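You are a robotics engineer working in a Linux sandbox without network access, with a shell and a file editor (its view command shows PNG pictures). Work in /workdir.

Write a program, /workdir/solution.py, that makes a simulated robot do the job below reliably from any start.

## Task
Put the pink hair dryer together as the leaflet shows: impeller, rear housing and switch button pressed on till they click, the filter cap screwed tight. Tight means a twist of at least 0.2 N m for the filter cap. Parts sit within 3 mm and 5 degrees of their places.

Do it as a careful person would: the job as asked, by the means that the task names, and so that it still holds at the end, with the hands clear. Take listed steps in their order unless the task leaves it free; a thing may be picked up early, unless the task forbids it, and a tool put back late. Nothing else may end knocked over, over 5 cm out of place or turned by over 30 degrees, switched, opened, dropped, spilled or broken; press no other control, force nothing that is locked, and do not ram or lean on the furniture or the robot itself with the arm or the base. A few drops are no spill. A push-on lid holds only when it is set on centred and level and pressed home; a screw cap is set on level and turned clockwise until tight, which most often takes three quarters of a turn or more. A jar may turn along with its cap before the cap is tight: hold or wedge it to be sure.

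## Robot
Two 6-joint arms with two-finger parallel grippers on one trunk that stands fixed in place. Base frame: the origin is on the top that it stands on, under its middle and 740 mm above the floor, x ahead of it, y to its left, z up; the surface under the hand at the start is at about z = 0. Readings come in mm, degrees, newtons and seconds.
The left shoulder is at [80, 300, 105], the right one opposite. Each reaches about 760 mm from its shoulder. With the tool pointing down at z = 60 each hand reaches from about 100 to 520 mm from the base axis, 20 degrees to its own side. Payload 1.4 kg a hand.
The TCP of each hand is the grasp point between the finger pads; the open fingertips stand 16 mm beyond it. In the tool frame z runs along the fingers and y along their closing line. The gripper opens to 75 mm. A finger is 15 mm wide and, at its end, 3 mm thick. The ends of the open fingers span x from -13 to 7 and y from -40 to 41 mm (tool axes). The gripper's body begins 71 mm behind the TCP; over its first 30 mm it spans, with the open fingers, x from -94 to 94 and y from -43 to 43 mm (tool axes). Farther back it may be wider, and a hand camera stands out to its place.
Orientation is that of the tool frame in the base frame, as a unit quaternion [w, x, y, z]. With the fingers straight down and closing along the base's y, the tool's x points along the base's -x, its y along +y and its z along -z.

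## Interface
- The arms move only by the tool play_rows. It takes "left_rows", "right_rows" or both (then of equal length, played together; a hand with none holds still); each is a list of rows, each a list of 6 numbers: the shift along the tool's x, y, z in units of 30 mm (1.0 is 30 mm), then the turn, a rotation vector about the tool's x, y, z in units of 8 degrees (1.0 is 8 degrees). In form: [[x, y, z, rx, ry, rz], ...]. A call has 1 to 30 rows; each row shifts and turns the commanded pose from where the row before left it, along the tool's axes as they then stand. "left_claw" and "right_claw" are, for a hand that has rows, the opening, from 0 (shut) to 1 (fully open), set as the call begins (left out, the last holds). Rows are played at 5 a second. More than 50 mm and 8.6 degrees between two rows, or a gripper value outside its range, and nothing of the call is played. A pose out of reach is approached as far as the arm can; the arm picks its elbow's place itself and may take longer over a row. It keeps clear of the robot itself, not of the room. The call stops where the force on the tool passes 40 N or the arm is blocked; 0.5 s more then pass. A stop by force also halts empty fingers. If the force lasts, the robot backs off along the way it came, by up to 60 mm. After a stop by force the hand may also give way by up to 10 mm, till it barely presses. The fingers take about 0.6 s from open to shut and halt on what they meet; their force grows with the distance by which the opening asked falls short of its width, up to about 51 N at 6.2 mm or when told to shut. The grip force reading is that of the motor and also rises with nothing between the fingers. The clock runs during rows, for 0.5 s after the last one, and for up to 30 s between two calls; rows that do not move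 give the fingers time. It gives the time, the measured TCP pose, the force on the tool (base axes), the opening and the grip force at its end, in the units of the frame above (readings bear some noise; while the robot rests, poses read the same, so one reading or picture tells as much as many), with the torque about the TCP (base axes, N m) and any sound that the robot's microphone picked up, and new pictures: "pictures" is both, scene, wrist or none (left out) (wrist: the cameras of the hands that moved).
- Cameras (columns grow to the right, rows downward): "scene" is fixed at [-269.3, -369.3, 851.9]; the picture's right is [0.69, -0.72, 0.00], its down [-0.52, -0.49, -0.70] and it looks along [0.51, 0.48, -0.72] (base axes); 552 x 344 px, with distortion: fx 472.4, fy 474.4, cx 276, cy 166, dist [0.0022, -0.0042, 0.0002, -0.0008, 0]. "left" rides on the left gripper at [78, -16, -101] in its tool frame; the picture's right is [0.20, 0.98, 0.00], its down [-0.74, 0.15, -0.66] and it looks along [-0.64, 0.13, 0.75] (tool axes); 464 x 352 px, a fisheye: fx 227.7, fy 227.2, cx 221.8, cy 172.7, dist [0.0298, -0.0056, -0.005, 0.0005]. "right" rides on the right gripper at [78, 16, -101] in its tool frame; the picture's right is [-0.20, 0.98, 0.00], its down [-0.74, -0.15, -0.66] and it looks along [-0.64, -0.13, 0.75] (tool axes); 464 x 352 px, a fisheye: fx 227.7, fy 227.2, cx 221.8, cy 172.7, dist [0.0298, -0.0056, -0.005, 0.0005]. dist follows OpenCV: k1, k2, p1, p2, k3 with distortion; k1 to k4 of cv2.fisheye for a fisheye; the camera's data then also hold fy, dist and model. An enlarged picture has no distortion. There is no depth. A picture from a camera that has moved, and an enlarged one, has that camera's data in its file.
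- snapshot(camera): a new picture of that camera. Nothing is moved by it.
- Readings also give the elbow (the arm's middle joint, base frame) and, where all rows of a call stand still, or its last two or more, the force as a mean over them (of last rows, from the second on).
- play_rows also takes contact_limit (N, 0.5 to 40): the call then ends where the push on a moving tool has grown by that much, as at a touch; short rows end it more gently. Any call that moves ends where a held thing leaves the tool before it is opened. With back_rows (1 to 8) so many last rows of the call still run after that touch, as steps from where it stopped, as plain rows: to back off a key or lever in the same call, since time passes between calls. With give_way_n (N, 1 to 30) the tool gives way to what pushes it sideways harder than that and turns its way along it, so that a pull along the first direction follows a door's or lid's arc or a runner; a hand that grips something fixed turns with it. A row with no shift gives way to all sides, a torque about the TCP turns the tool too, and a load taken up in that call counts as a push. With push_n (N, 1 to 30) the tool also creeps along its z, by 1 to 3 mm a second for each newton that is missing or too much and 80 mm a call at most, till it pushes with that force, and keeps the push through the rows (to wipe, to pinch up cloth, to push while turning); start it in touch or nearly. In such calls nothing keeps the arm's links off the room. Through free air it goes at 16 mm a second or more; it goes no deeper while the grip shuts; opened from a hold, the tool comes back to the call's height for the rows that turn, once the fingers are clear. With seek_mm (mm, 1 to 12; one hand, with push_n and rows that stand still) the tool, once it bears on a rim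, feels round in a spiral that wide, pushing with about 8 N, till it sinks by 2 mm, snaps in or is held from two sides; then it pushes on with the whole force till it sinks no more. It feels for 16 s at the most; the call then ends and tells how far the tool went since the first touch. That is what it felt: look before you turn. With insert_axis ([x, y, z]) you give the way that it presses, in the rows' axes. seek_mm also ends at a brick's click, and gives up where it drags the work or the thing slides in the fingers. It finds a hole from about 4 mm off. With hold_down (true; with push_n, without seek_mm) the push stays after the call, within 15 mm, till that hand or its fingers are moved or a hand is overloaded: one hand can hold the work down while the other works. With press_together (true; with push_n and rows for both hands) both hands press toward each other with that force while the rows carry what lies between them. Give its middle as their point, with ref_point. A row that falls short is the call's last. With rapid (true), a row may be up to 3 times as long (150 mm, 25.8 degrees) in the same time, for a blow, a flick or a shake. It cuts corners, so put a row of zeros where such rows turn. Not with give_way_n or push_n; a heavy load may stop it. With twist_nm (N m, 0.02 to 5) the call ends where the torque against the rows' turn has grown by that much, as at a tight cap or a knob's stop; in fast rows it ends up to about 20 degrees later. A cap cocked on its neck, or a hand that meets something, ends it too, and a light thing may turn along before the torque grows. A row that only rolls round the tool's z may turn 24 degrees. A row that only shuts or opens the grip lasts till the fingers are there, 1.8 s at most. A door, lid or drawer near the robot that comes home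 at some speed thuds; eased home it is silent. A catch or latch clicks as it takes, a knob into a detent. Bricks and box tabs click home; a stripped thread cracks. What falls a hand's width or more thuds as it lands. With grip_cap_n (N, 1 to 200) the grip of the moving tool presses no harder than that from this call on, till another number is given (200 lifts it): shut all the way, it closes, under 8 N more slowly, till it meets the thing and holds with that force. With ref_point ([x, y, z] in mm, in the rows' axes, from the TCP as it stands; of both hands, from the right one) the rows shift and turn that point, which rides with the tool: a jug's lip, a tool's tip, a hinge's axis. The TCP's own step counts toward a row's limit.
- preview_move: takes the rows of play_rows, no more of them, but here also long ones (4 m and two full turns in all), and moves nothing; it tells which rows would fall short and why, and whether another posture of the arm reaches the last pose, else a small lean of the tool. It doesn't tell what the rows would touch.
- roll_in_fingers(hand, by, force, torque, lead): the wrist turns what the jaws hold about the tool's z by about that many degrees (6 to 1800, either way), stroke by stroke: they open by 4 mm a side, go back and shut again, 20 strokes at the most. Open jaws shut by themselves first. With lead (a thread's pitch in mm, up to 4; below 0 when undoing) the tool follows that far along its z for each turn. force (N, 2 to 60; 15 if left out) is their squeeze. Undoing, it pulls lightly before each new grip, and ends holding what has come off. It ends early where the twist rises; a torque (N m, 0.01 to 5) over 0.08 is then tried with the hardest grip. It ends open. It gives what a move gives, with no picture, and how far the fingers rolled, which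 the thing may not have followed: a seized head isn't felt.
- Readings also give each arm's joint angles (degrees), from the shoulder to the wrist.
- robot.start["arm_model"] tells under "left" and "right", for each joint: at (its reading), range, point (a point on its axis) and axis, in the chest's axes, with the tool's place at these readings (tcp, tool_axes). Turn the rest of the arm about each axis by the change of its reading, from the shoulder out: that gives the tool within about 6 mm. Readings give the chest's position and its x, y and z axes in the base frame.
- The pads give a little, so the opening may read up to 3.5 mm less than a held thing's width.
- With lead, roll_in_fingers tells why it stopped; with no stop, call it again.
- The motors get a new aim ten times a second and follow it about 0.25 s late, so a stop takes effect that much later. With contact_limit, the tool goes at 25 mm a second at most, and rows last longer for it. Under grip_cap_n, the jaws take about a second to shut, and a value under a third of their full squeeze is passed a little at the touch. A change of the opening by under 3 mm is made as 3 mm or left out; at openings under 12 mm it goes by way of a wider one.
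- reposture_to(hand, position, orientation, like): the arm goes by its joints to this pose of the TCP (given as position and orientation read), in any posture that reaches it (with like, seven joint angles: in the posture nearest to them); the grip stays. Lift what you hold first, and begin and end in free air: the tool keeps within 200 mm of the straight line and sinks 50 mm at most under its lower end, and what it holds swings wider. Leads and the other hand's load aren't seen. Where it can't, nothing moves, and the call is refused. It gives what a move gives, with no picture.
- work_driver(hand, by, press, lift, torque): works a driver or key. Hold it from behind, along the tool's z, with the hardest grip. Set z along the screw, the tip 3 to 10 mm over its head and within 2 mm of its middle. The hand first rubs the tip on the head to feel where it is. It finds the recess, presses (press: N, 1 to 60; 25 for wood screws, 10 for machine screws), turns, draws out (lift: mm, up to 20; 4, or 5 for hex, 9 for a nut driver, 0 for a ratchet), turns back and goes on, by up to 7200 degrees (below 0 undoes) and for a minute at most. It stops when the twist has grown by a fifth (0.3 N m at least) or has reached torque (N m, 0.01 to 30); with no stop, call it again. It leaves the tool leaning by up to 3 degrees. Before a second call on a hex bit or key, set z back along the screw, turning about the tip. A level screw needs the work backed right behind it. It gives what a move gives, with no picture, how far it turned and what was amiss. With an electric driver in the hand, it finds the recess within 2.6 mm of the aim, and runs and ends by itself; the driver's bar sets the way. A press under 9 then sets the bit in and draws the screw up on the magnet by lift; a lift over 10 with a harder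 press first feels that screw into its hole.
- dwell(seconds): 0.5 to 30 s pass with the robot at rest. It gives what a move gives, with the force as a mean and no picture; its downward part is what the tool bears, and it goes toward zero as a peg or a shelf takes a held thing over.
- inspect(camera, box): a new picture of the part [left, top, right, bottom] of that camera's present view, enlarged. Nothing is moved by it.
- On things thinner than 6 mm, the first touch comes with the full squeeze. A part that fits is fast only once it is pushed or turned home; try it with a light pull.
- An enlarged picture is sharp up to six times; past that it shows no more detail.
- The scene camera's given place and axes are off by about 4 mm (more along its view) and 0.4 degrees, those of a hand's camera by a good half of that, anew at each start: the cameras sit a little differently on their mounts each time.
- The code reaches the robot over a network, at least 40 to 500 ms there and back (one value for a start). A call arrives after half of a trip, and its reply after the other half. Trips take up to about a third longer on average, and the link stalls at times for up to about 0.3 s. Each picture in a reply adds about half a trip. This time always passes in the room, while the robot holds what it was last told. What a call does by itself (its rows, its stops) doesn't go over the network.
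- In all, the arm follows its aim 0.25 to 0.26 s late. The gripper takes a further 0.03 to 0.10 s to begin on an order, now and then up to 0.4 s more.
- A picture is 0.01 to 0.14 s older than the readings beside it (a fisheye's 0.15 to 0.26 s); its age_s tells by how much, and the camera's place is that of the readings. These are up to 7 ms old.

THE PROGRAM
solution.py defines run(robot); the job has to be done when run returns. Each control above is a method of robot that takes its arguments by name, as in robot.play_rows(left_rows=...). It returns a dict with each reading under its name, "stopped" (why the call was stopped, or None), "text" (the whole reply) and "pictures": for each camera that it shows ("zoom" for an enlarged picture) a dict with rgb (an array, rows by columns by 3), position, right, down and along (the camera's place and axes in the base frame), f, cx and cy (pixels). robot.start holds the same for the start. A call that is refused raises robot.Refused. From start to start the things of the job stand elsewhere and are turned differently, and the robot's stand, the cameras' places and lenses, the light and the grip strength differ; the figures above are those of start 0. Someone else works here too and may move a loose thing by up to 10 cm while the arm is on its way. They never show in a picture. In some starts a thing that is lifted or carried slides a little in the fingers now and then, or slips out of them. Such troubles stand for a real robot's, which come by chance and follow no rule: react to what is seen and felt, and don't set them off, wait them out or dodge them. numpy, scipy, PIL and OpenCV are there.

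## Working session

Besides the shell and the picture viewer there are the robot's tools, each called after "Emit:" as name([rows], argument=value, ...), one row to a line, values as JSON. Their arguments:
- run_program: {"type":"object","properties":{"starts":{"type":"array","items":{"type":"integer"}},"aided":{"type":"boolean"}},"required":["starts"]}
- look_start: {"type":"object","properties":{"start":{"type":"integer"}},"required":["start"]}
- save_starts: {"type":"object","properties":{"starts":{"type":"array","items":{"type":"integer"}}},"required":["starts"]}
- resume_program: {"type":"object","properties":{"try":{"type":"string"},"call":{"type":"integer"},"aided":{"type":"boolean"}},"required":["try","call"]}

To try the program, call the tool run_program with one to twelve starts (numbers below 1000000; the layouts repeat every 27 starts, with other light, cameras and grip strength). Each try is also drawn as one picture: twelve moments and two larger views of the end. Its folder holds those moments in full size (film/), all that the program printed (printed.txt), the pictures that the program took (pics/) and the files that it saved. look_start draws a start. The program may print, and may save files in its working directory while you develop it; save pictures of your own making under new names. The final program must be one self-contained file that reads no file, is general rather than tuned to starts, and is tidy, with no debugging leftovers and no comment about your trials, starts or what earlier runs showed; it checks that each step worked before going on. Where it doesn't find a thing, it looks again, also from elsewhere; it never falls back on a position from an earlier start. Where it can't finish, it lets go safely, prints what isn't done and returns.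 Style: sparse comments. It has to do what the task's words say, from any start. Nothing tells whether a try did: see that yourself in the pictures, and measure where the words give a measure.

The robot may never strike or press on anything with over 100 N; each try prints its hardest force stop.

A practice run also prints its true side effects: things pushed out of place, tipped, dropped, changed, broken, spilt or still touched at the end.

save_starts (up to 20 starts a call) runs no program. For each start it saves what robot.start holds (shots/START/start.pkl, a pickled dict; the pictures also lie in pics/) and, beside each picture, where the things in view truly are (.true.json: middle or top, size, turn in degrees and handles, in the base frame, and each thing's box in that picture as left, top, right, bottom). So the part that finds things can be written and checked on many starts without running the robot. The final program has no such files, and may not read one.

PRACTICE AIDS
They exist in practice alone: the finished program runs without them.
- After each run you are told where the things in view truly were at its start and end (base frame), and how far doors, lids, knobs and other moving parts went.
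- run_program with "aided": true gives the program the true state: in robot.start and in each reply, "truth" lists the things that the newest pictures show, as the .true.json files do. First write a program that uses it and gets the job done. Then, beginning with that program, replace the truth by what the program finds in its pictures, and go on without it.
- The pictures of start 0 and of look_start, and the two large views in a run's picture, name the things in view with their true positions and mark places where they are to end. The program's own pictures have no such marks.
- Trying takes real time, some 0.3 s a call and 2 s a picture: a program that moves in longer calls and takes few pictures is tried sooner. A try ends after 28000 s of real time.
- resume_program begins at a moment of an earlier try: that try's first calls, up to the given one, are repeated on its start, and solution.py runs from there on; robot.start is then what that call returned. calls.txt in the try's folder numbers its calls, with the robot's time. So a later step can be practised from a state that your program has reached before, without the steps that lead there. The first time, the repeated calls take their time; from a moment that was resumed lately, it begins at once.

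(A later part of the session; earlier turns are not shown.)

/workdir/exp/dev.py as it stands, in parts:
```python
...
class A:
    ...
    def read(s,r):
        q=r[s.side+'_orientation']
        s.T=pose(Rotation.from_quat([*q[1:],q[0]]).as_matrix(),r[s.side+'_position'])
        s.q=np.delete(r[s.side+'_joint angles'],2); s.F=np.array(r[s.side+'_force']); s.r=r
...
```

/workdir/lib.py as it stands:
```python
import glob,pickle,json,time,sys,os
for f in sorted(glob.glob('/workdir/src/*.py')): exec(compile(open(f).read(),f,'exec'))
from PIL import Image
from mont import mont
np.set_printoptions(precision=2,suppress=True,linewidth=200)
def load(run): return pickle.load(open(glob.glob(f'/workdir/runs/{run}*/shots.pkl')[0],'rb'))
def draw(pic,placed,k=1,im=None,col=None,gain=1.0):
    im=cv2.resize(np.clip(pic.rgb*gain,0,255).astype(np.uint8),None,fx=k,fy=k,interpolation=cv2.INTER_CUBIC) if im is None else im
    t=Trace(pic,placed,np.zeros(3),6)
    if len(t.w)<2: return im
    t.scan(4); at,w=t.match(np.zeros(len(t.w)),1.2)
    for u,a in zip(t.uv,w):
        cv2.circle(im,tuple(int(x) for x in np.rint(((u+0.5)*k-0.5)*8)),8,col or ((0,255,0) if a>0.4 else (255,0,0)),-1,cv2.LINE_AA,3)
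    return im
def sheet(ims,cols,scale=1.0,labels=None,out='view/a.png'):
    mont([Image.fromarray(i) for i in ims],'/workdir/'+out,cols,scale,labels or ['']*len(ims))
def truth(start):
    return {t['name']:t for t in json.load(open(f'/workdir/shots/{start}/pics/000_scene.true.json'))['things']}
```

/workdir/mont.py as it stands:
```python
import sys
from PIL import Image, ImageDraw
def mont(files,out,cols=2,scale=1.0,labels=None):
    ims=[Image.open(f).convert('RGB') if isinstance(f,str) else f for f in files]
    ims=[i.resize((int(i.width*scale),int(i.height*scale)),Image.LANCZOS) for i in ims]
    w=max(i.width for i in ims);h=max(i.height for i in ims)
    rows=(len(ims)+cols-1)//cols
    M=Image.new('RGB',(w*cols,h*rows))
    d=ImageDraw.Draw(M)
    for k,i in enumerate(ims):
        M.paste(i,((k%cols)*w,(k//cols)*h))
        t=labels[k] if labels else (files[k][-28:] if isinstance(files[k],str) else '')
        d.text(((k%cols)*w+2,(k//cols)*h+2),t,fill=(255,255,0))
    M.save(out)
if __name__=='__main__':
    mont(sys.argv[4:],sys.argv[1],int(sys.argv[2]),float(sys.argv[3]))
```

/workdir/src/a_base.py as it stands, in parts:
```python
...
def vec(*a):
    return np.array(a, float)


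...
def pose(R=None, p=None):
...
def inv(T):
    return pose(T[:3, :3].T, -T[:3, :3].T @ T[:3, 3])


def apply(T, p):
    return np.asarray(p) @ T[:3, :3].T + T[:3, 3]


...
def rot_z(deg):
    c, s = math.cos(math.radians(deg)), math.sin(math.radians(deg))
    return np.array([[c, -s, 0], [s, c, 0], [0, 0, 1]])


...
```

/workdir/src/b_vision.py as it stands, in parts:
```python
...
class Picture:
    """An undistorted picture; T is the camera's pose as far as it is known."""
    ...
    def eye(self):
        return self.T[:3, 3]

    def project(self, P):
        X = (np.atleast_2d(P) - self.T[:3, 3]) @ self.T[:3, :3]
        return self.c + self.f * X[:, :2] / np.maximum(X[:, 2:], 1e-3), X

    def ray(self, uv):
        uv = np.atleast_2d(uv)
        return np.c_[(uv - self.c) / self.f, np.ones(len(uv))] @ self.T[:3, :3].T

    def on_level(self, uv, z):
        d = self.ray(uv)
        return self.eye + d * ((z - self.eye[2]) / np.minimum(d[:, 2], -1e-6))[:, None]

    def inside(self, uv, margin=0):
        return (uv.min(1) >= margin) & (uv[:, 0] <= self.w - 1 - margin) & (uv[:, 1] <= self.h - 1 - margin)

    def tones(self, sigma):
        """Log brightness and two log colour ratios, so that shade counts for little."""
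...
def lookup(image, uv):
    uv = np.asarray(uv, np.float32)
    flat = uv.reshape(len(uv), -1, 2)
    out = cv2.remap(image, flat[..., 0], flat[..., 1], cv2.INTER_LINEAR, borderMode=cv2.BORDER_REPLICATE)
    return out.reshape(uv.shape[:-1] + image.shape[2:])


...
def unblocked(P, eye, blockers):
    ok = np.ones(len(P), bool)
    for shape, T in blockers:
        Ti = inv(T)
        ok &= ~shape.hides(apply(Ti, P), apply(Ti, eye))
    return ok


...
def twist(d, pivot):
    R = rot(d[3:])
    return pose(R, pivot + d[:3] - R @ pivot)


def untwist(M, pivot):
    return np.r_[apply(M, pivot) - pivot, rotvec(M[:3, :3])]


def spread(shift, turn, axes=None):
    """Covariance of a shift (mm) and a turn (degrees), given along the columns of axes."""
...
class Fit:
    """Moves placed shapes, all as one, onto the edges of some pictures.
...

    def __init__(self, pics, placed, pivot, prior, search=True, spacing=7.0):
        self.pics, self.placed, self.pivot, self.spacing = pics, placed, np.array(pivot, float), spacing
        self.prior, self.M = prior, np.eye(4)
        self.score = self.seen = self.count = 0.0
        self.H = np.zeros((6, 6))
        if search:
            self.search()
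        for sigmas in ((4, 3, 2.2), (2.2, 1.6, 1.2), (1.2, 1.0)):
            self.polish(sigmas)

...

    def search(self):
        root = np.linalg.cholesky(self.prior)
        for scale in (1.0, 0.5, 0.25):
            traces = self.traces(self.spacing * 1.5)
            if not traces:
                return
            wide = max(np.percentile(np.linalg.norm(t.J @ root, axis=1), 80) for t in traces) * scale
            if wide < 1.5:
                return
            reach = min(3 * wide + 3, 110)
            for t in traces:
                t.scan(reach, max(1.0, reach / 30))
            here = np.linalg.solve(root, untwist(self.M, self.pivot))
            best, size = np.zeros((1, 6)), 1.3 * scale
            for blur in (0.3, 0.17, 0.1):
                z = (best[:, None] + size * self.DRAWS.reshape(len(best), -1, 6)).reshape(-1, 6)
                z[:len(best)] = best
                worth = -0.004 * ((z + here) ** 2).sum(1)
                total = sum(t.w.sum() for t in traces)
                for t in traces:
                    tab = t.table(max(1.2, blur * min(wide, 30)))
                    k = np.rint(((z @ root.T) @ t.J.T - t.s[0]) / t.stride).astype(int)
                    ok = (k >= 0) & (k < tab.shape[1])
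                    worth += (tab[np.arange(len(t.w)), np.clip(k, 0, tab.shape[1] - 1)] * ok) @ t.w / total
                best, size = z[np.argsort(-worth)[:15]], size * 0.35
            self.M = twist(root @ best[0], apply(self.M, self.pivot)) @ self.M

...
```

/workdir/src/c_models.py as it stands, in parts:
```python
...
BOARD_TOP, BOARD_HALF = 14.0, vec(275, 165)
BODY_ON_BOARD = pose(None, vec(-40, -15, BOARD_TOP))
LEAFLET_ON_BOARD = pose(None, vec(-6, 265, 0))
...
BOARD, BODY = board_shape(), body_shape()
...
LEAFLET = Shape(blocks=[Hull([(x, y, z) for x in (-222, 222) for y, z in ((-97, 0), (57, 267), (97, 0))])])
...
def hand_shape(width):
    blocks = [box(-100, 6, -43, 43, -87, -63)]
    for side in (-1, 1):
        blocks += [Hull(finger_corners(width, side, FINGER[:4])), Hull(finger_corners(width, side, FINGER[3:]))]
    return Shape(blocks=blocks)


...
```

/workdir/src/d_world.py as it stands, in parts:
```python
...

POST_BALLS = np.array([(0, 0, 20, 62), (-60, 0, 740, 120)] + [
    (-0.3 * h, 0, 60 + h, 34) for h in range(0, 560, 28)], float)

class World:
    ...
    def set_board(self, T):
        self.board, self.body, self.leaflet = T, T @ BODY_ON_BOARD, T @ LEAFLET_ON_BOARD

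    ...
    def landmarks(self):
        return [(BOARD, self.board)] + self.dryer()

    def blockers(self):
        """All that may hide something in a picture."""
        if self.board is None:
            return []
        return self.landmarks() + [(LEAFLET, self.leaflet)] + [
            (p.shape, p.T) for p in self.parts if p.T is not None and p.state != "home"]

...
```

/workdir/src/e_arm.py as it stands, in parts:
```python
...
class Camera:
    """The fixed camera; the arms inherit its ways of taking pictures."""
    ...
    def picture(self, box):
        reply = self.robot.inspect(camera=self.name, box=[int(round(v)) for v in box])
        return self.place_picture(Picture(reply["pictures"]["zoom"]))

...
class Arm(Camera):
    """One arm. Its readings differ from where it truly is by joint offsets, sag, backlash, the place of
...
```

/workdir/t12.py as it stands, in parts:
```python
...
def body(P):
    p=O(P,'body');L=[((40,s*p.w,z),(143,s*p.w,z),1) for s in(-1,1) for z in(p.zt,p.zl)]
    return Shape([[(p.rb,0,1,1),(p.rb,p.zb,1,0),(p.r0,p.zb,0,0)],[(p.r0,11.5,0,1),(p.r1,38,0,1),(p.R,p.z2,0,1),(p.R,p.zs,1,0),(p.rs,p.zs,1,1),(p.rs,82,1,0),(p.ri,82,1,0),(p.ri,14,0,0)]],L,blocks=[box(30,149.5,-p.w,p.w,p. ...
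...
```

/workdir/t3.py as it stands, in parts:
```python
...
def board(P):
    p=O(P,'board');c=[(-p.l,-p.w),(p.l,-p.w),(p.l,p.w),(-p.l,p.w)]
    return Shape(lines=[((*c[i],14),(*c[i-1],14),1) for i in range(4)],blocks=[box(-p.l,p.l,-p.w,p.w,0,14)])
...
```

View /workdir/view/a.png

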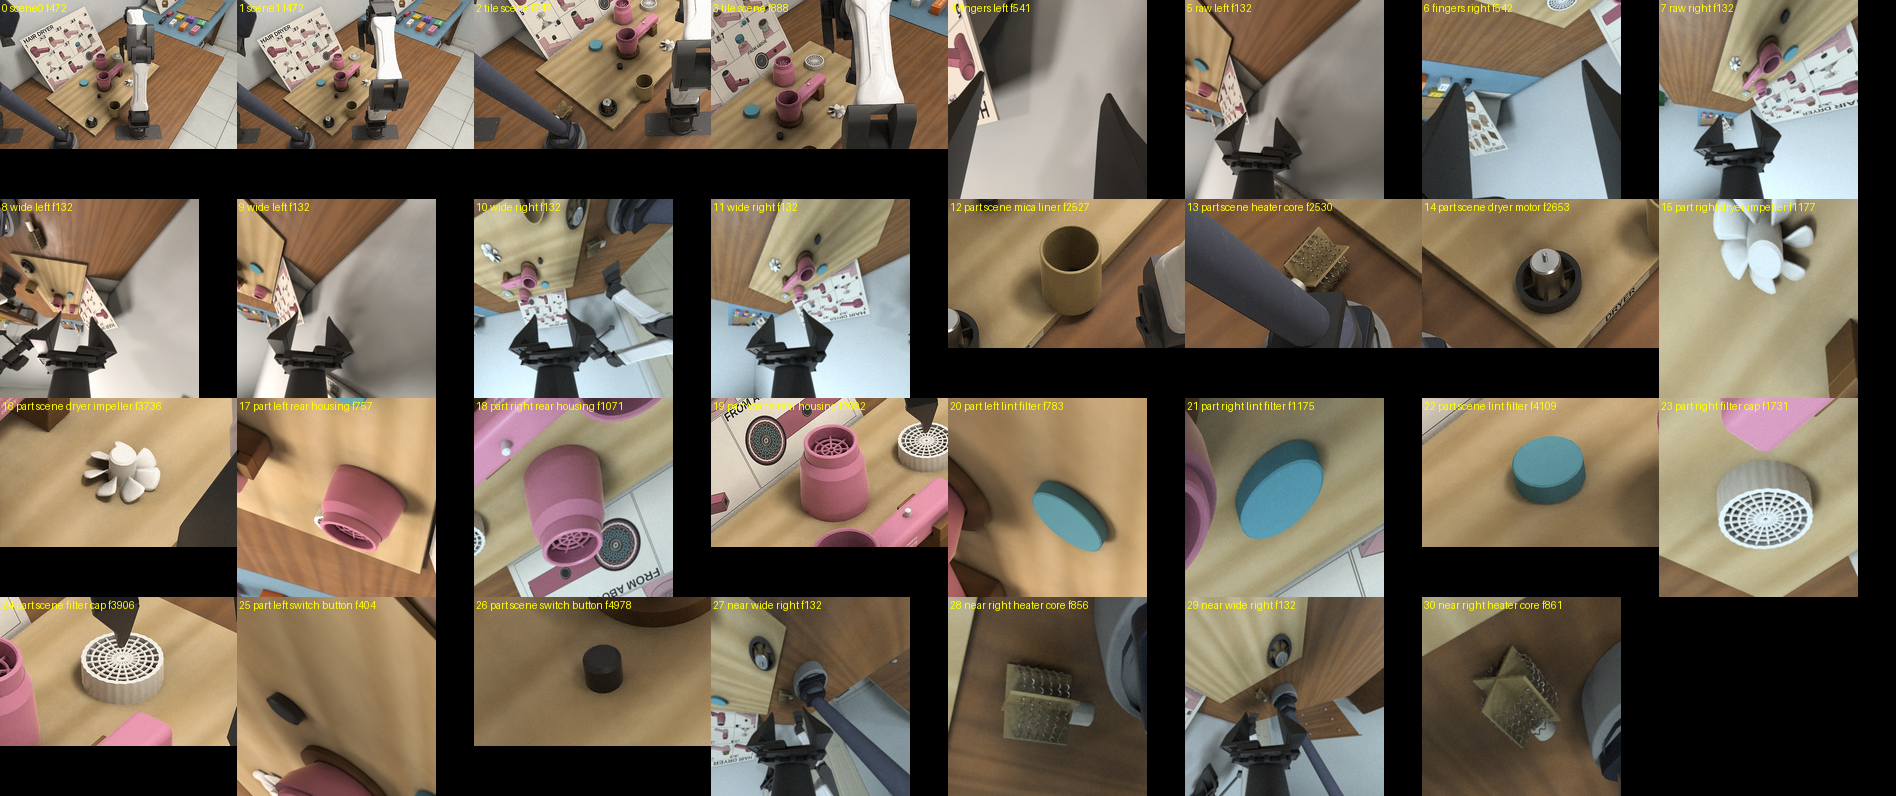

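```bash
cd /workdir && cat > t16.py <<'E'
from lib import *
ims=[];lab=[]
for n in range(12):
    S=load(f'015_start{n}/')
    print(n,[(s['tag'][:4]+s['tag'].split()[-1][0],s['score'] and round(float(s['score']),2)) for s in S if 'score' in s],len(S[0]['truth']))
    for s in S:
        if s['tag'].startswith('near') and 'truth' in s: ims.append(s['rgb']); lab.append(f"{n} {s['tag'][5:]} T{s['truth']['tilt']}")
sheet(ims,8,0.5,lab)
E
sed -i 's|def load(run): return pickle.load(open(glob.glob(f./workdir/runs/{run}\*/shots.pkl.)\[0\],.rb.))|def load(run): return pickle.load(open(glob.glob(f"/workdir/runs/{run}shots.pkl" if run.endswith("/") else f"/workdir/runs/{run}*/shots.pkl")[0],"rb"))|' lib.py && grep -n "def load" lib.py && python t16.py
```

```text
6:def load(run): return pickle.load(open(glob.glob(f"/workdir/runs/{run}shots.pkl" if run.endswith("/") else f"/workdir/runs/{run}*/shots.pkl")[0],"rb"))
0 [('widel', 0.57), ('widel', 0.69), ('wider', 0.58), ('wider', 0.68), ('nearl', 0.89), ('nearl', 0.82), ('nearl', 0.79), ('nearl', 0.9)] 11
1 [('widel', 0.61), ('widel', 0.93), ('wider', 0.69), ('wider', 0.71), ('nearr', 0.92), ('nearr', 0.95)] 11
2 [('widel', 0.58), ('widel', 0.61), ('wider', None), ('wider', None)] 10
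3 [('widel', 0.63), ('widel', 0.65), ('wider', 0.51), ('wider', 0.55), ('nearl', 0.79), ('nearl', 0.86), ('nearr', 0.62), ('nearr', 0.61)] 11
4 [('widel', 0.61), ('widel', 0.66), ('wider', 0.68), ('wider', 0.69), ('nearr', 0.91), ('nearr', 0.89)] 11
5 [('widel', 0.69), ('widel', 0.7), ('wider', 0.48), ('wider', 0.43), ('nearl', 0.9), ('nearl', 0.82), ('nearl', 0.69), ('nearl', 0.87)] 11
6 [('widel', 0.62), ('widel', 0.64), ('wider', 0.47), ('wider', 0.58), ('nearl', 0.89), ('nearl', 0.86), ('nearl', 0.66), ('nearl', 0.82)] 11
7 [('widel', 0.55), ('widel', 0.9), ('wider', 0.6), ('wider', 0.62), ('nearr', 0.87), ('nearr', 0.96)] 11
8 [('widel', 0.51), ('widel', 0.54), ('wider', 0.57), ('wider', 0.6), ('nearr', 0.62), ('nearr', 0.7)] 11
9 [('widel', 0.57), ('widel', 0.68), ('wider', 0.57), ('wider', 0.61)] 11
10 [('widel', 0.52), ('widel', 0.56), ('wider', 0.57), ('wider', 0.63), ('nearl', 0.69), ('nearl', 0.6)] 11
11 [('widel', 0.67), ('widel', 0.68), ('wider', 0.47), ('wider', 0.42), ('nearl', 0.94), ('nearl', 0.82), ('nearl', 0.82), ('nearl', 0.92)] 11
```

View /workdir/view/a.png

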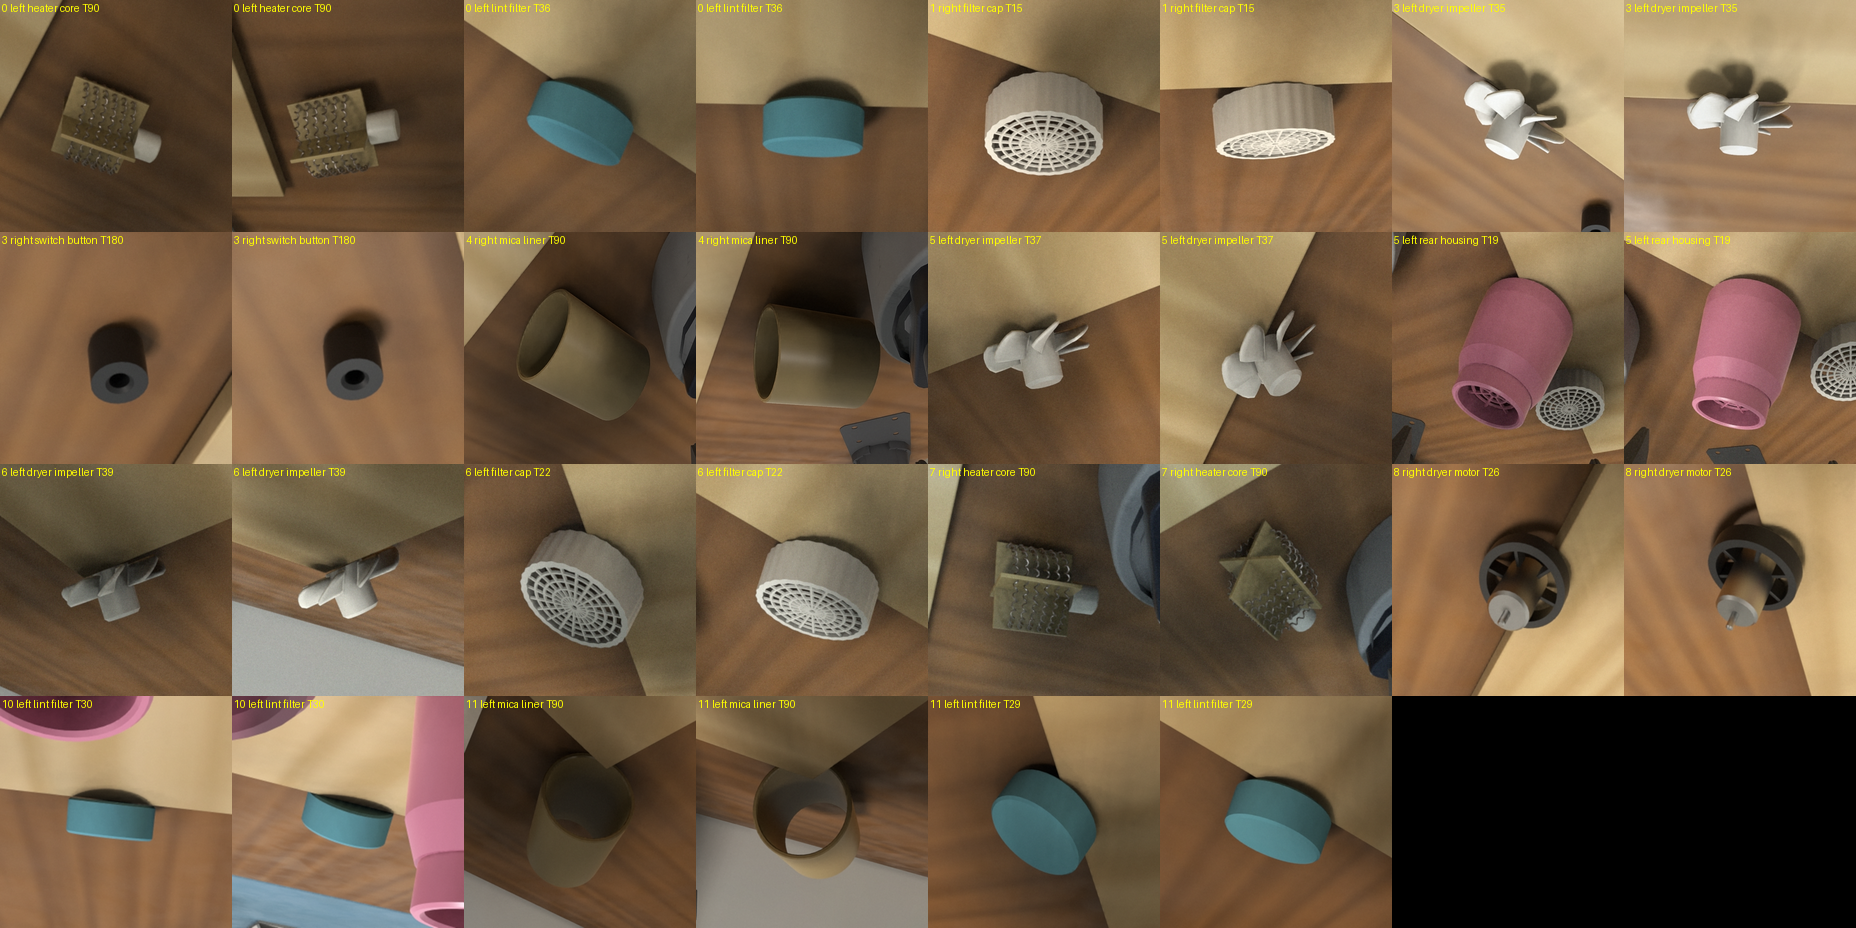

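```bash
cd /workdir && cat > data.py <<'E'
from lib import *
class R: pass
def true_board(tr):
    b=tr['dryer board']; return pose(rot_z(b['yaw']),vec(*b['centre'][:2],0))
class Data:
    """offline survey of layout n (run 015)"""
    def __init__(s,n,board=True):
        s.n=n; s.S=load(f'015_start{n}/'); s.tr=s.S[0]['truth']
        r=R(); r.start=pickle.load(open(f'/workdir/shots/{n}/start.pkl','rb')); s.w=w=World()
        if board: w.set_board(true_board(s.tr))
        s.cams={k:Arm(r,k,w) for k in('left','right')}; s.cams['scene']=Camera(r,'scene',w); s.fix=np.eye(4)
        if board:
            pics=s.pics(lambda t:t in('tile scene','scene1'))
            for p in pics: p.blockers=p.blockers[-1:]+[(LEAFLET,w.leaflet)]
            f=Fit(pics,w.landmarks(),w.board[:3,3],spread([7,7,7],[0.5,0.5,0.7])); s.fix=inv(f.M); s.fit=f
    def pic(s,d):
        name='left' if 'left' in d['tag'] else 'right' if 'right' in d['tag'] else 'scene'
        cam=s.cams[name]; p=Picture(d); p.tag=d['tag']; p.d=d; p.source=cam
        if 'qs' in d:
            for a,q in zip(s.w.arms,d['qs']): a.q=q
        if name=='scene': p.T=s.fix@p.T; p.blockers=cam.blockers()
        else: p.blockers=cam.blockers()[:-1]+[(hand_shape(75),p.T@inv(cam.mount))]
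        return p
    def pics(s,sel): return [s.pic(d) for d in s.S if sel(d['tag'])]
E
cat > t17.py <<'E'
from data import *
ims=[]
for n in range(12):
    D=Data(n); w=D.w; out=f'{n} fit {D.fit.score:.2f} {untwist(D.fit.M,w.board[:3,3])*[1,1,1,57,57,57]}'
    print(out)
    for p in D.pics(lambda t:t=='scene1' or t.startswith('wide')):
        g=np.mgrid[-1:1:30j,-1:1:20j].reshape(2,-1).T
        sets={'board':np.c_[g*(260,150),np.full(len(g),14)],'table':np.array([(x*330,y*220,0) for x,y in g if (abs(x)>0.88 or y<-0.8)]),
          'leaf':np.c_[g[:,0]*200-6,265-97+77+g[:,1]*70,133+g[:,1]*121+2]+vec(0,-2,1),'body':np.array([(x,y,61) for x in range(0,100,5) for y in(-24,-15,-6)])}
        txt=''
        for k,P in sets.items():
            P=apply(w.board,P); uv,X=p.project(P); ok=p.inside(uv)&(X[:,2]>20)&unblocked(P,p.eye,p.blockers)
            if ok.sum()<10: txt+=f' {k} -'; continue
            v=lookup(p.tones(1.6),uv[ok]); m=np.median(v,0)
            if k=='board': tan=m; txt+=f' board {m}'
            else: txt+=f' {k} {m-tan}'
        if p.tag=='scene1' or n in(2,7): print('  ',p.tag,txt)
        if p.tag=='scene1':
            im=draw(p,w.landmarks()); uv=np.mgrid[0:p.h:6,0:p.w:6].reshape(2,-1).T[:,::-1]; P=p.on_level(uv,0)
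            for u in uv[~unblocked(P,p.eye,p.blockers[-1:])]: cv2.circle(im,tuple(map(int,u)),1,(255,255,0),-1)
            ims.append(im)
        if n==2 and p.tag=='wide right': ims.append(draw(p,w.landmarks())[:344])
sheet(ims,4,0.85)
E
python t17.py
```

```text
0 fit 0.72 [ 0.49 -0.25  0.53 -0.03 -0.31  0.17]
   scene1  board [ 4.98  0.21 -0.45] table [-0.58  0.2  -0.12] leaf [ 0.24 -0.15  0.31] body -
1 fit 0.69 [ 3.42 -3.88 -2.21 -0.18  0.12  0.33]
   scene1  board [ 4.75  0.27 -0.5 ] table [-0.3   0.17 -0.07] leaf [ 0.41 -0.15  0.31] body -
2 fit 0.76 [ 4.38 -8.77 -2.08 -0.17 -0.1   0.7 ]
   scene1  board [ 4.95  0.22 -0.43] table [-0.38  0.19 -0.08] leaf [ 0.28 -0.14  0.31] body -
   wide left  board [ 5.04  0.22 -0.41] table [-0.41  0.21 -0.14] leaf [ 0.25 -0.14  0.31] body -
   wide left  board [ 5.05  0.22 -0.41] table [-0.43  0.21 -0.16] leaf [ 0.25 -0.14  0.31] body -
   wide right  board [ 4.74  0.3  -0.5 ] table [-0.32  0.19 -0.11] leaf [ 0.3  -0.15  0.31] body -
   wide right  board [ 4.79  0.3  -0.51] table [-0.32  0.18 -0.11] leaf [ 0.32 -0.16  0.31] body -
3 fit 0.75 [ 8.66 -1.33  7.17  0.15 -0.07 -0.01]
   scene1  board [ 5.18  0.17 -0.36] table [-0.44  0.22 -0.17] leaf [ 0.19 -0.14  0.3 ] body -
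4 fit 0.72 [-11.6   -6.68  -8.01   0.21   0.25  -0.23]
   scene1  board [ 5.06  0.22 -0.43] table [-0.38  0.18 -0.08] leaf [ 0.3  -0.14  0.3 ] body -
5 fit 0.70 [ 0.32  0.89  2.82  0.35 -0.2   0.12]
   scene1  board [ 5.18  0.24 -0.45] table [-0.47  0.22 -0.16] leaf [ 0.23 -0.15  0.31] body -
6 fit 0.75 [ 3.52 -4.36  4.16 -0.28 -0.33 -0.43]
   scene1  board [ 5.06  0.2  -0.4 ] table [-0.42  0.2  -0.11] leaf [ 0.25 -0.15  0.31] body -
7 fit 0.73 [ 2.99 -3.45 -0.11 -0.42 -0.16 -0.19]
   scene1  board [ 5.04  0.23 -0.43] table [-0.38  0.18 -0.09] leaf [ 0.34 -0.16  0.31] body -
   wide left  board [ 5.15  0.26 -0.44] table [-0.2   0.15 -0.08] leaf [ 0.26 -0.15  0.3 ] body -
   wide left  board [ 5.17  0.27 -0.44] table [-0.25  0.16 -0.07] leaf [ 0.22 -0.15  0.29] body -
   wide right  board [ 5.17  0.07 -0.27] table [-0.53  0.2  -0.15] leaf [ 0.23 -0.15  0.3 ] body -
   wide right  board [ 5.18  0.07 -0.27] table [-0.33  0.21 -0.16] leaf [ 0.23 -0.15  0.3 ] body -
8 fit 0.68 [ 4.76 10.9   2.58  0.32 -0.39  0.1 ]
   scene1  board [ 5.02  0.2  -0.46] table [-0.32  0.21 -0.13] leaf [ 0.32 -0.15  0.32] body -
9 fit 0.89 [-1.43 -5.   -1.15 -0.05  0.02  0.37]
   scene1  board [ 5.11  0.26 -0.51] table [-0.41  0.21 -0.09] leaf [ 0.29 -0.15  0.32] body -
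10 fit 0.78 [-6.72  0.67 10.7   0.09  0.56  0.04]
   scene1  board [ 5.18  0.22 -0.42] table [-0.44  0.23 -0.18] leaf [ 0.19 -0.15  0.31] body -
11 fit 0.74 [11.02 -4.39 -5.66 -0.01  0.11  0.66]
   scene1  board [ 4.98  0.2  -0.43] table [-0.31  0.2  -0.12] leaf [ 0.31 -0.15  0.31] body -
```

View /workdir/view/a.png

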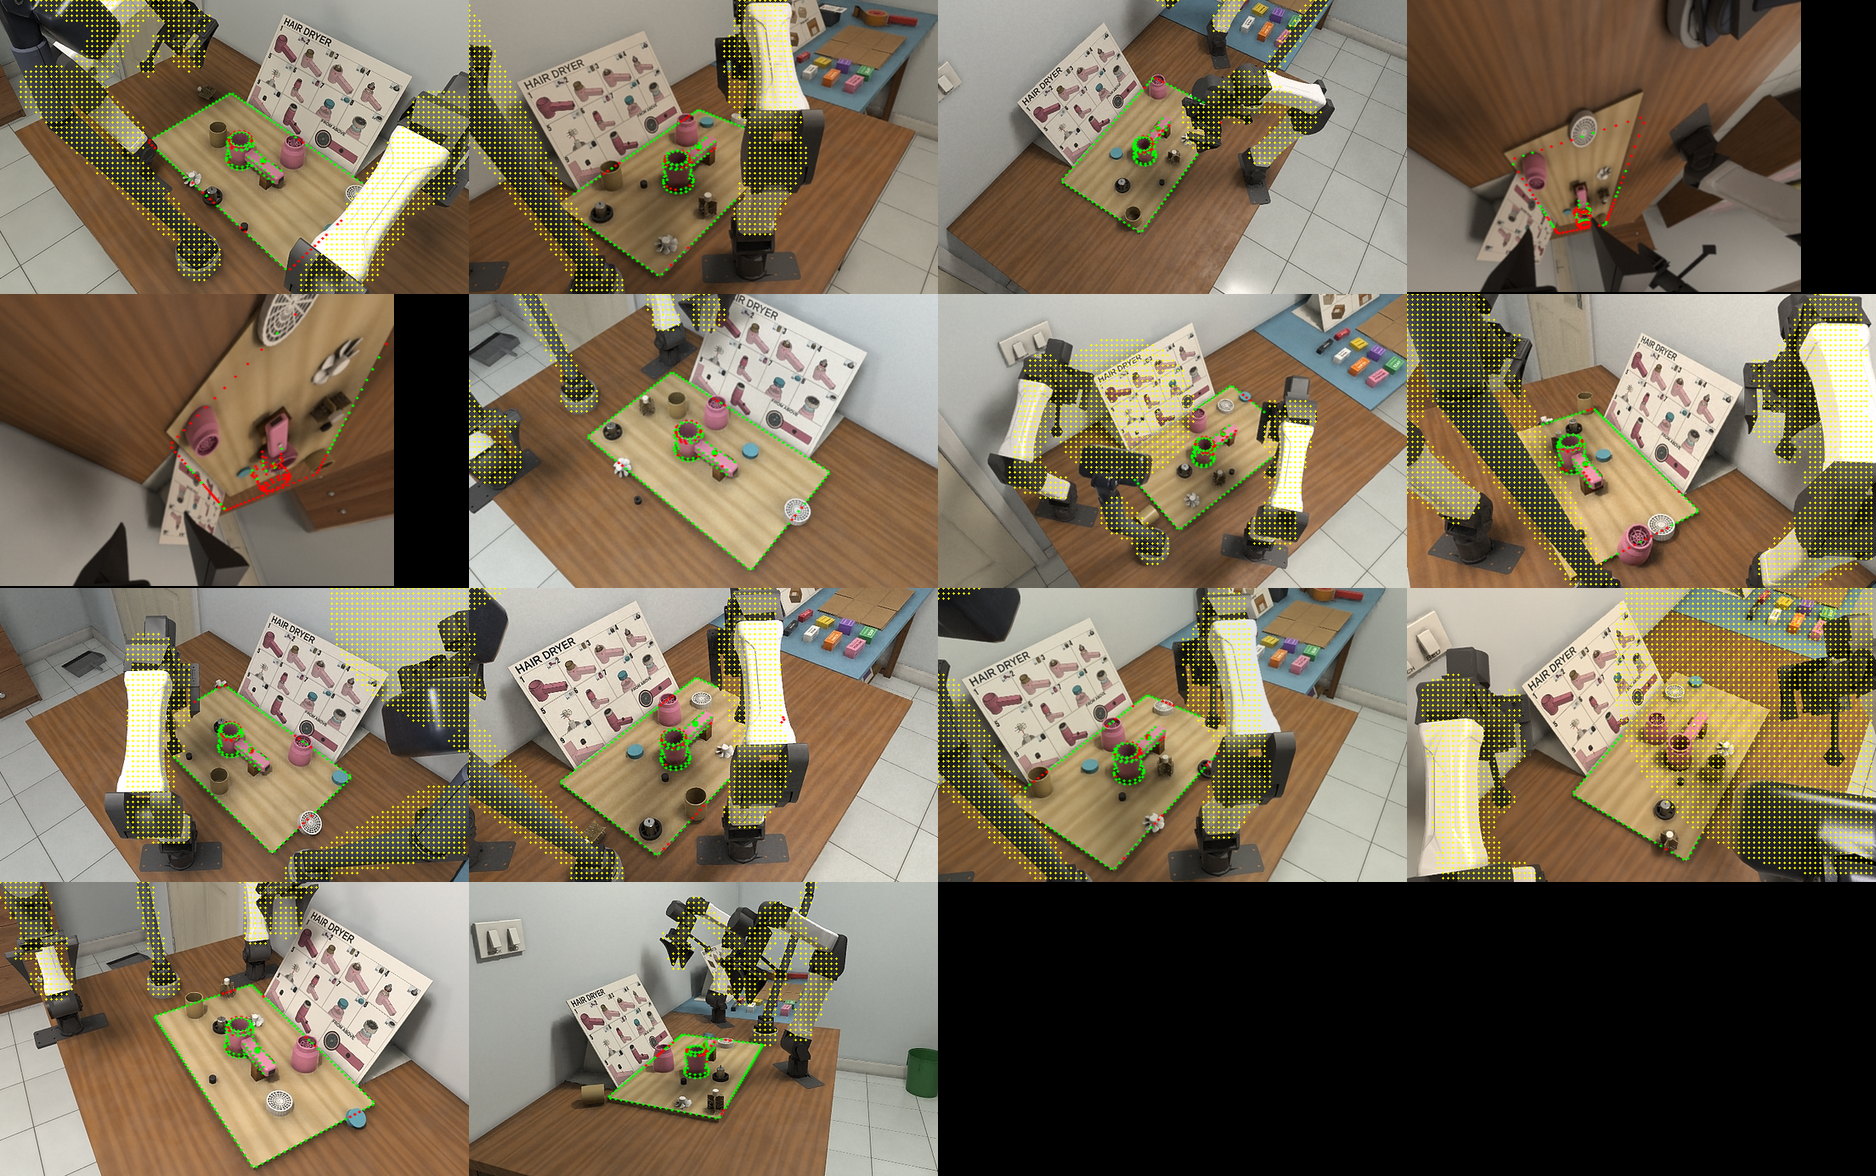

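```bash
cd /workdir && python - <<'E'
from data import *
D=Data(4); p=D.pics(lambda t:t=='scene1')[0]
for uv in[(208,201),(172,195),(245,210)]:
    d=p.ray(vec(*uv))[0]; print([ (p.eye+d*(z-p.eye[2])/d[2]).round() for z in(600,650,700,750)])
D=Data(9); p=D.pics(lambda t:t=='scene1')[0]
for uv in[(385,235),(385,320),(450,280)]:
    d=p.ray(vec(*uv))[0]; print([ (p.eye+d*(z-p.eye[2])/d[2]).round() for z in(600,650,700,750)])
D=Data(8); p=D.pics(lambda t:t=='scene1')[0]
for uv in[(90,25),(60,62),(10,50)]:
    d=p.ray(vec(*uv))[0]; print([ (p.eye+d*(z-p.eye[2])/d[2]).round() for z in(600,650,700,750)])
E
```

```text
[array([-74.,  26., 600.]), array([-102.,   11.,  650.]), array([-130.,   -3.,  700.]), array([-158.,  -18.,  750.])]
[array([-76.,  80., 600.]), array([-104.,   61.,  650.]), array([-131.,   42.,  700.]), array([-159.,   23.,  750.])]
[array([-77., -31., 600.]), array([-105.,  -40.,  650.]), array([-133.,  -50.,  700.]), array([-160.,  -60.,  750.])]
[array([-46.,   8., 600.]), array([-74.,  26., 650.]), array([-101.,   45.,  700.]), array([-129.,   64.,  750.])]
[array([-105.,   27.,  600.]), array([-122.,   42.,  650.]), array([-138.,   57.,  700.]), array([-155.,   72.,  750.])]
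[array([-86., -24., 600.]), array([-106.,    1.,  650.]), array([-127.,   25.,  700.]), array([-147.,   50.,  750.])]
[array([ -8., -38., 600.]), array([-132.,  -73.,  650.]), array([-257., -107.,  700.]), array([-381., -142.,  750.])]
[array([-75., -29., 600.]), array([-179.,  -66.,  650.]), array([-283., -104.,  700.]), array([-386., -141.,  750.])]
[array([-51.,  14., 600.]), array([-162.,  -37.,  650.]), array([-273.,  -87.,  700.]), array([-384., -138.,  750.])]
```

```bash
cd /workdir && python - <<'E'
s=open('src/d_world.py').read()
s=s.replace('''POST_BALLS = np.array([(0, 0, 20, 62), (-60, 0, 740, 120)] + [
    (-0.3 * h, 0, 60 + h, 34) for h in range(0, 560, 28)], float)''','''POST_BALLS = np.array([(0, 0, 20, 62)] + [(-110, y, 645, 50) for y in (-45, 0, 45)] + [
    (-0.3 * h, 0, 60 + h, 34) for h in range(0, 560, 28)], float)''')
s+='''

def board_marks():
    """Points in the board's frame: pairs on and off its free edges, on the leaflet and on the dryer body."""
    rim = [(x, -165, 0, -1) for x in np.linspace(-250, 250, 14)]
    rim += [(275 * s, y, s, 0) for s in (-1, 1) for y in np.linspace(-140, 140, 9)]
    rim = np.array(rim)
    inner, outer = (np.c_[rim[:, :2] + d * rim[:, 2:], np.full(len(rim), z)] for d, z in ((-20, BOARD_TOP), (26, 0)))
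    paper = [apply(LEAFLET_ON_BOARD, vec(x, -97 + 0.577 * z, z)) for x in np.linspace(-185, 185, 6) for z in (45, 140, 235)]
    pink = [apply(BODY_ON_BOARD, vec(x, 0, 50)) for x in (-20, 0, 20, 50, 75, 100, 125)]
    return inner, outer, np.array(paper), np.array(pink)


def board_likeness(pic, poses):
    """How well the colours of a picture suit each of many board poses (an array of them)."""
    tones, to_camera = pic.tones(1.6), inv(pic.T) @ poses

    def colours(P):
        X = P @ to_camera[:, :3, :3].transpose(0, 2, 1) + to_camera[:, None, :3, 3]
        uv = pic.c + pic.f * X[..., :2] / np.maximum(X[..., 2:], 1e-3)
        seen = (X[..., 2] > 20) & (uv > 0).all(2) & (uv < (pic.w, pic.h)).all(2)
        return np.moveaxis(lookup(tones, np.clip(uv, -1, 2000)), 2, 0), seen

    (a, seen_a), (b, seen_b), (paper, seen_paper), (pink, seen_pink) = map(colours, board_marks())
    wood = seen_a & seen_b & (a[2] < -0.2) & (b[2] < -0.2) & (a[1] > 0) & (b[1] > 0)
    score = (wood * np.clip((b[1] - a[1]) / 0.15, -1, 1)).sum(1)
    score += 0.5 * (seen_paper * np.where(paper[2] < -0.3, -1, paper[0] > 4.6)).sum(1)
    return score + 1.5 * (seen_pink & (pink[1] > 0.35) & (pink[2] > -0.15)).sum(1)


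def many_twists(d, pivot):
    T = np.tile(np.eye(4), (len(d), 1, 1))
    T[:, :3, :3] = Rotation.from_rotvec(d[:, 3:]).as_matrix()
    T[:, :3, 3] = pivot + d[:, :3] - T[:, :3, :3] @ pivot
    return T


def rough_motion(pic, board, pivot, prior):
    """The motion of the board, within a wide prior, that best suits the colours of a picture."""
    root, rng = np.linalg.cholesky(prior), np.random.default_rng(1)
    best, size = np.zeros((1, 6)), 1.4
    for _ in range(4):
        z = (best[:, None] + size * rng.normal(size=(len(best), 6000 // len(best), 6))).reshape(-1, 6)
        worth = board_likeness(pic, many_twists(z @ root.T, pivot) @ board) - 0.15 * (z * z).sum(1)
        best, size = z[np.argsort(-worth)[:60]], size * 0.45
    return twist(root @ best.mean(0), pivot)
'''
open('src/d_world.py','w').write(s)
s=open('src/b_vision.py').read()
s=s.replace('''    def __init__(self, pics, placed, pivot, prior, search=True, spacing=7.0):
        self.pics, self.placed, self.pivot, self.spacing = pics, placed, np.array(pivot, float), spacing
        self.prior, self.M = prior, np.eye(4)
        self.score = self.seen = self.count = 0.0
        self.H = np.zeros((6, 6))
        if search:
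            self.search()
''','''    def __init__(self, pics, placed, pivot, prior, start=None, scales=(1.0, 0.5, 0.25), spacing=7.0):
        self.pics, self.placed, self.pivot, self.spacing = pics, placed, np.array(pivot, float), spacing
        self.prior, self.M = prior, np.eye(4) if start is None else start
        self.score = self.seen = self.count = 0.0
        self.H = np.zeros((6, 6))
        self.search(scales)
''').replace('''    def search(self):
        root = np.linalg.cholesky(self.prior)
        for scale in (1.0, 0.5, 0.25):''','''    def search(self, scales):
        root = np.linalg.cholesky(self.prior)
        for scale in scales:''')
open('src/b_vision.py','w').write(s)
E
cat > src/f_find.py <<'E'


# ---------------------------------------------------------------- finding things

def find_board(pics, slack_mm):
    """The board's pose from pictures whose own poses are known to about slack_mm, or None."""
    grid = np.mgrid[160:661:20, -340:341:20, 0:360:6].reshape(3, -1).T.astype(float)
    poses = many_twists(np.c_[grid[:, :2], np.zeros((len(grid), 3)), np.radians(grid[:, 2])], np.zeros(3))
    worth = sum(np.concatenate([board_likeness(p, chunk) for chunk in np.array_split(poses, 8)]) for p in pics)
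    fits = []
    for _ in range(3):
        k = worth.argmax()
        worth[(np.abs(grid[:, :2] - grid[k, :2]).max(1) < 50) & (np.cos(np.radians(grid[:, 2] - grid[k, 2])) > 0.95)] = -99
        T = poses[k]
        prior = spread([10 + slack_mm, 10 + slack_mm, slack_mm], [slack_mm / 12, slack_mm / 12, 3])
        for pic in pics:
            placed = [(BOARD, T), (BODY, T @ BODY_ON_BOARD)]
            start = rough_motion(pic, T, T[:3, 3], prior)
            fit = Fit([pic], placed, T[:3, 3], prior, start, (0.6, 0.3))
            fits.append((fit.score * min(1.0, fit.seen / 0.5), fit.M @ T, pic))
    score, T, pic = max(fits, key=lambda f: f[0])
    if score < 0.45:
        return None
    return pose(rot_z(math.degrees(math.atan2(T[1, 0], T[0, 0]))), T[:3, 3] * (1, 1, 0)), score, sorted(f[0] for f in fits)
E
cat > t18.py <<'E'
from data import *
for n in range(12):
    D=Data(n,False); B=true_board(D.tr); txt=f'{n}'
    for tag,sl in(('scene0',6),('scene1',6),('raw',25)):
        pics=D.pics(lambda t:t.startswith(tag)); t=time.time()
        r=find_board(pics,sl)
        txt+=f' | {tag} '+(f'{untwist(r[0]@inv(B),B[:3,3])[[0,1,5]]*[1,1,57]} {np.array(r[2][-3:])}' if r else 'None')
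    print(txt,round(time.time()-t,1))
E
python t18.py
```

```text
0 | scene0 [-1.31 -1.04  0.2 ] [0.72 0.73 0.73] | scene1 [0.23 0.98 0.2 ] [0.67 0.69 0.7 ] | raw [-5.43 -2.9   1.1 ] [0.71 0.71 0.71] 1.8
1 | scene0 [ 2.   -4.22  0.33] [0.22 0.26 0.71] | scene1 [ 4.31 -3.63  0.4 ] [0.24 0.26 0.72] | raw [-25.55   3.64  -0.1 ] [0.36 0.77 0.77] 1.8
2 | scene0 [ 4.02 -8.07  0.63] [0.32 0.76 0.76] | scene1 [ 4.61 -8.45  0.59] [0.4  0.74 0.74] | raw [-18.37   5.61   2.89] [0.63 0.67 0.67] 1.8
3 | scene0 [ 8.76 -1.95  0.06] [0.75 0.75 0.75] | scene1 [ 8.56 -1.96  0.1 ] [0.75 0.75 0.76] | raw [ 8.06 -3.17  3.91] [0.74 0.75 0.75] 1.8
4 | scene0 [-13.09  -6.2   -0.16] [0.41 0.66 0.67] | scene1 [-13.06  -6.02  -0.09] [0.4  0.63 0.68] | raw [ 5.14 -3.47  0.29] [0.45 0.77 0.78] 1.9
5 | scene0 [0.44 1.08 0.08] [0.2  0.23 0.65] | scene1 [0.19 1.15 0.12] [0.21 0.47 0.67] | raw [ 4.28 -8.1   3.65] [0.74 0.75 0.76] 1.9
6 | scene0 [ 2.61 -3.73 -0.41] [0.36 0.73 0.74] | scene1 [ 3.41 -3.64 -0.37] [0.38 0.74 0.75] | raw [-17.01  -0.96  -0.13] [0.69 0.69 0.69] 1.9
7 | scene0 [ 1.72 -3.49 -0.04] [0.25 0.76 0.76] | scene1 [ 2.38 -3.44 -0.13] [0.25 0.73 0.73] | raw [-24.76  -0.44  -3.53] [0.46 0.74 0.74] 1.9
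8 | scene0 [ 4.37 10.66  0.11] [0.36 0.41 0.7 ] | scene1 [ 4.51 10.96  0.22] [0.67 0.67 0.68] | raw [-13.07  -8.52  -3.29] [0.62 0.68 0.68] 1.9
9 | scene0 [-0.86 -5.32  0.27] [0.31 0.76 0.77] | scene1 [-1.16 -5.23  0.29] [0.24 0.78 0.78] | raw None 1.9
10 | scene0 [-6.54 -0.16  0.12] [0.79 0.79 0.79] | scene1 [-7.89  0.54  0.17] [0.79 0.8  0.8 ] | raw [-20.94   7.96   0.54] [0.69 0.76 0.76] 1.9
11 | scene0 [11.95 -1.56  0.5 ] [0.76 0.79 0.81] | scene1 [  6.96 -14.61   0.54] [0.73 0.74 0.75] | raw [ -3.31 -23.11   0.51] [0.42 0.67 0.72] 1.9
```

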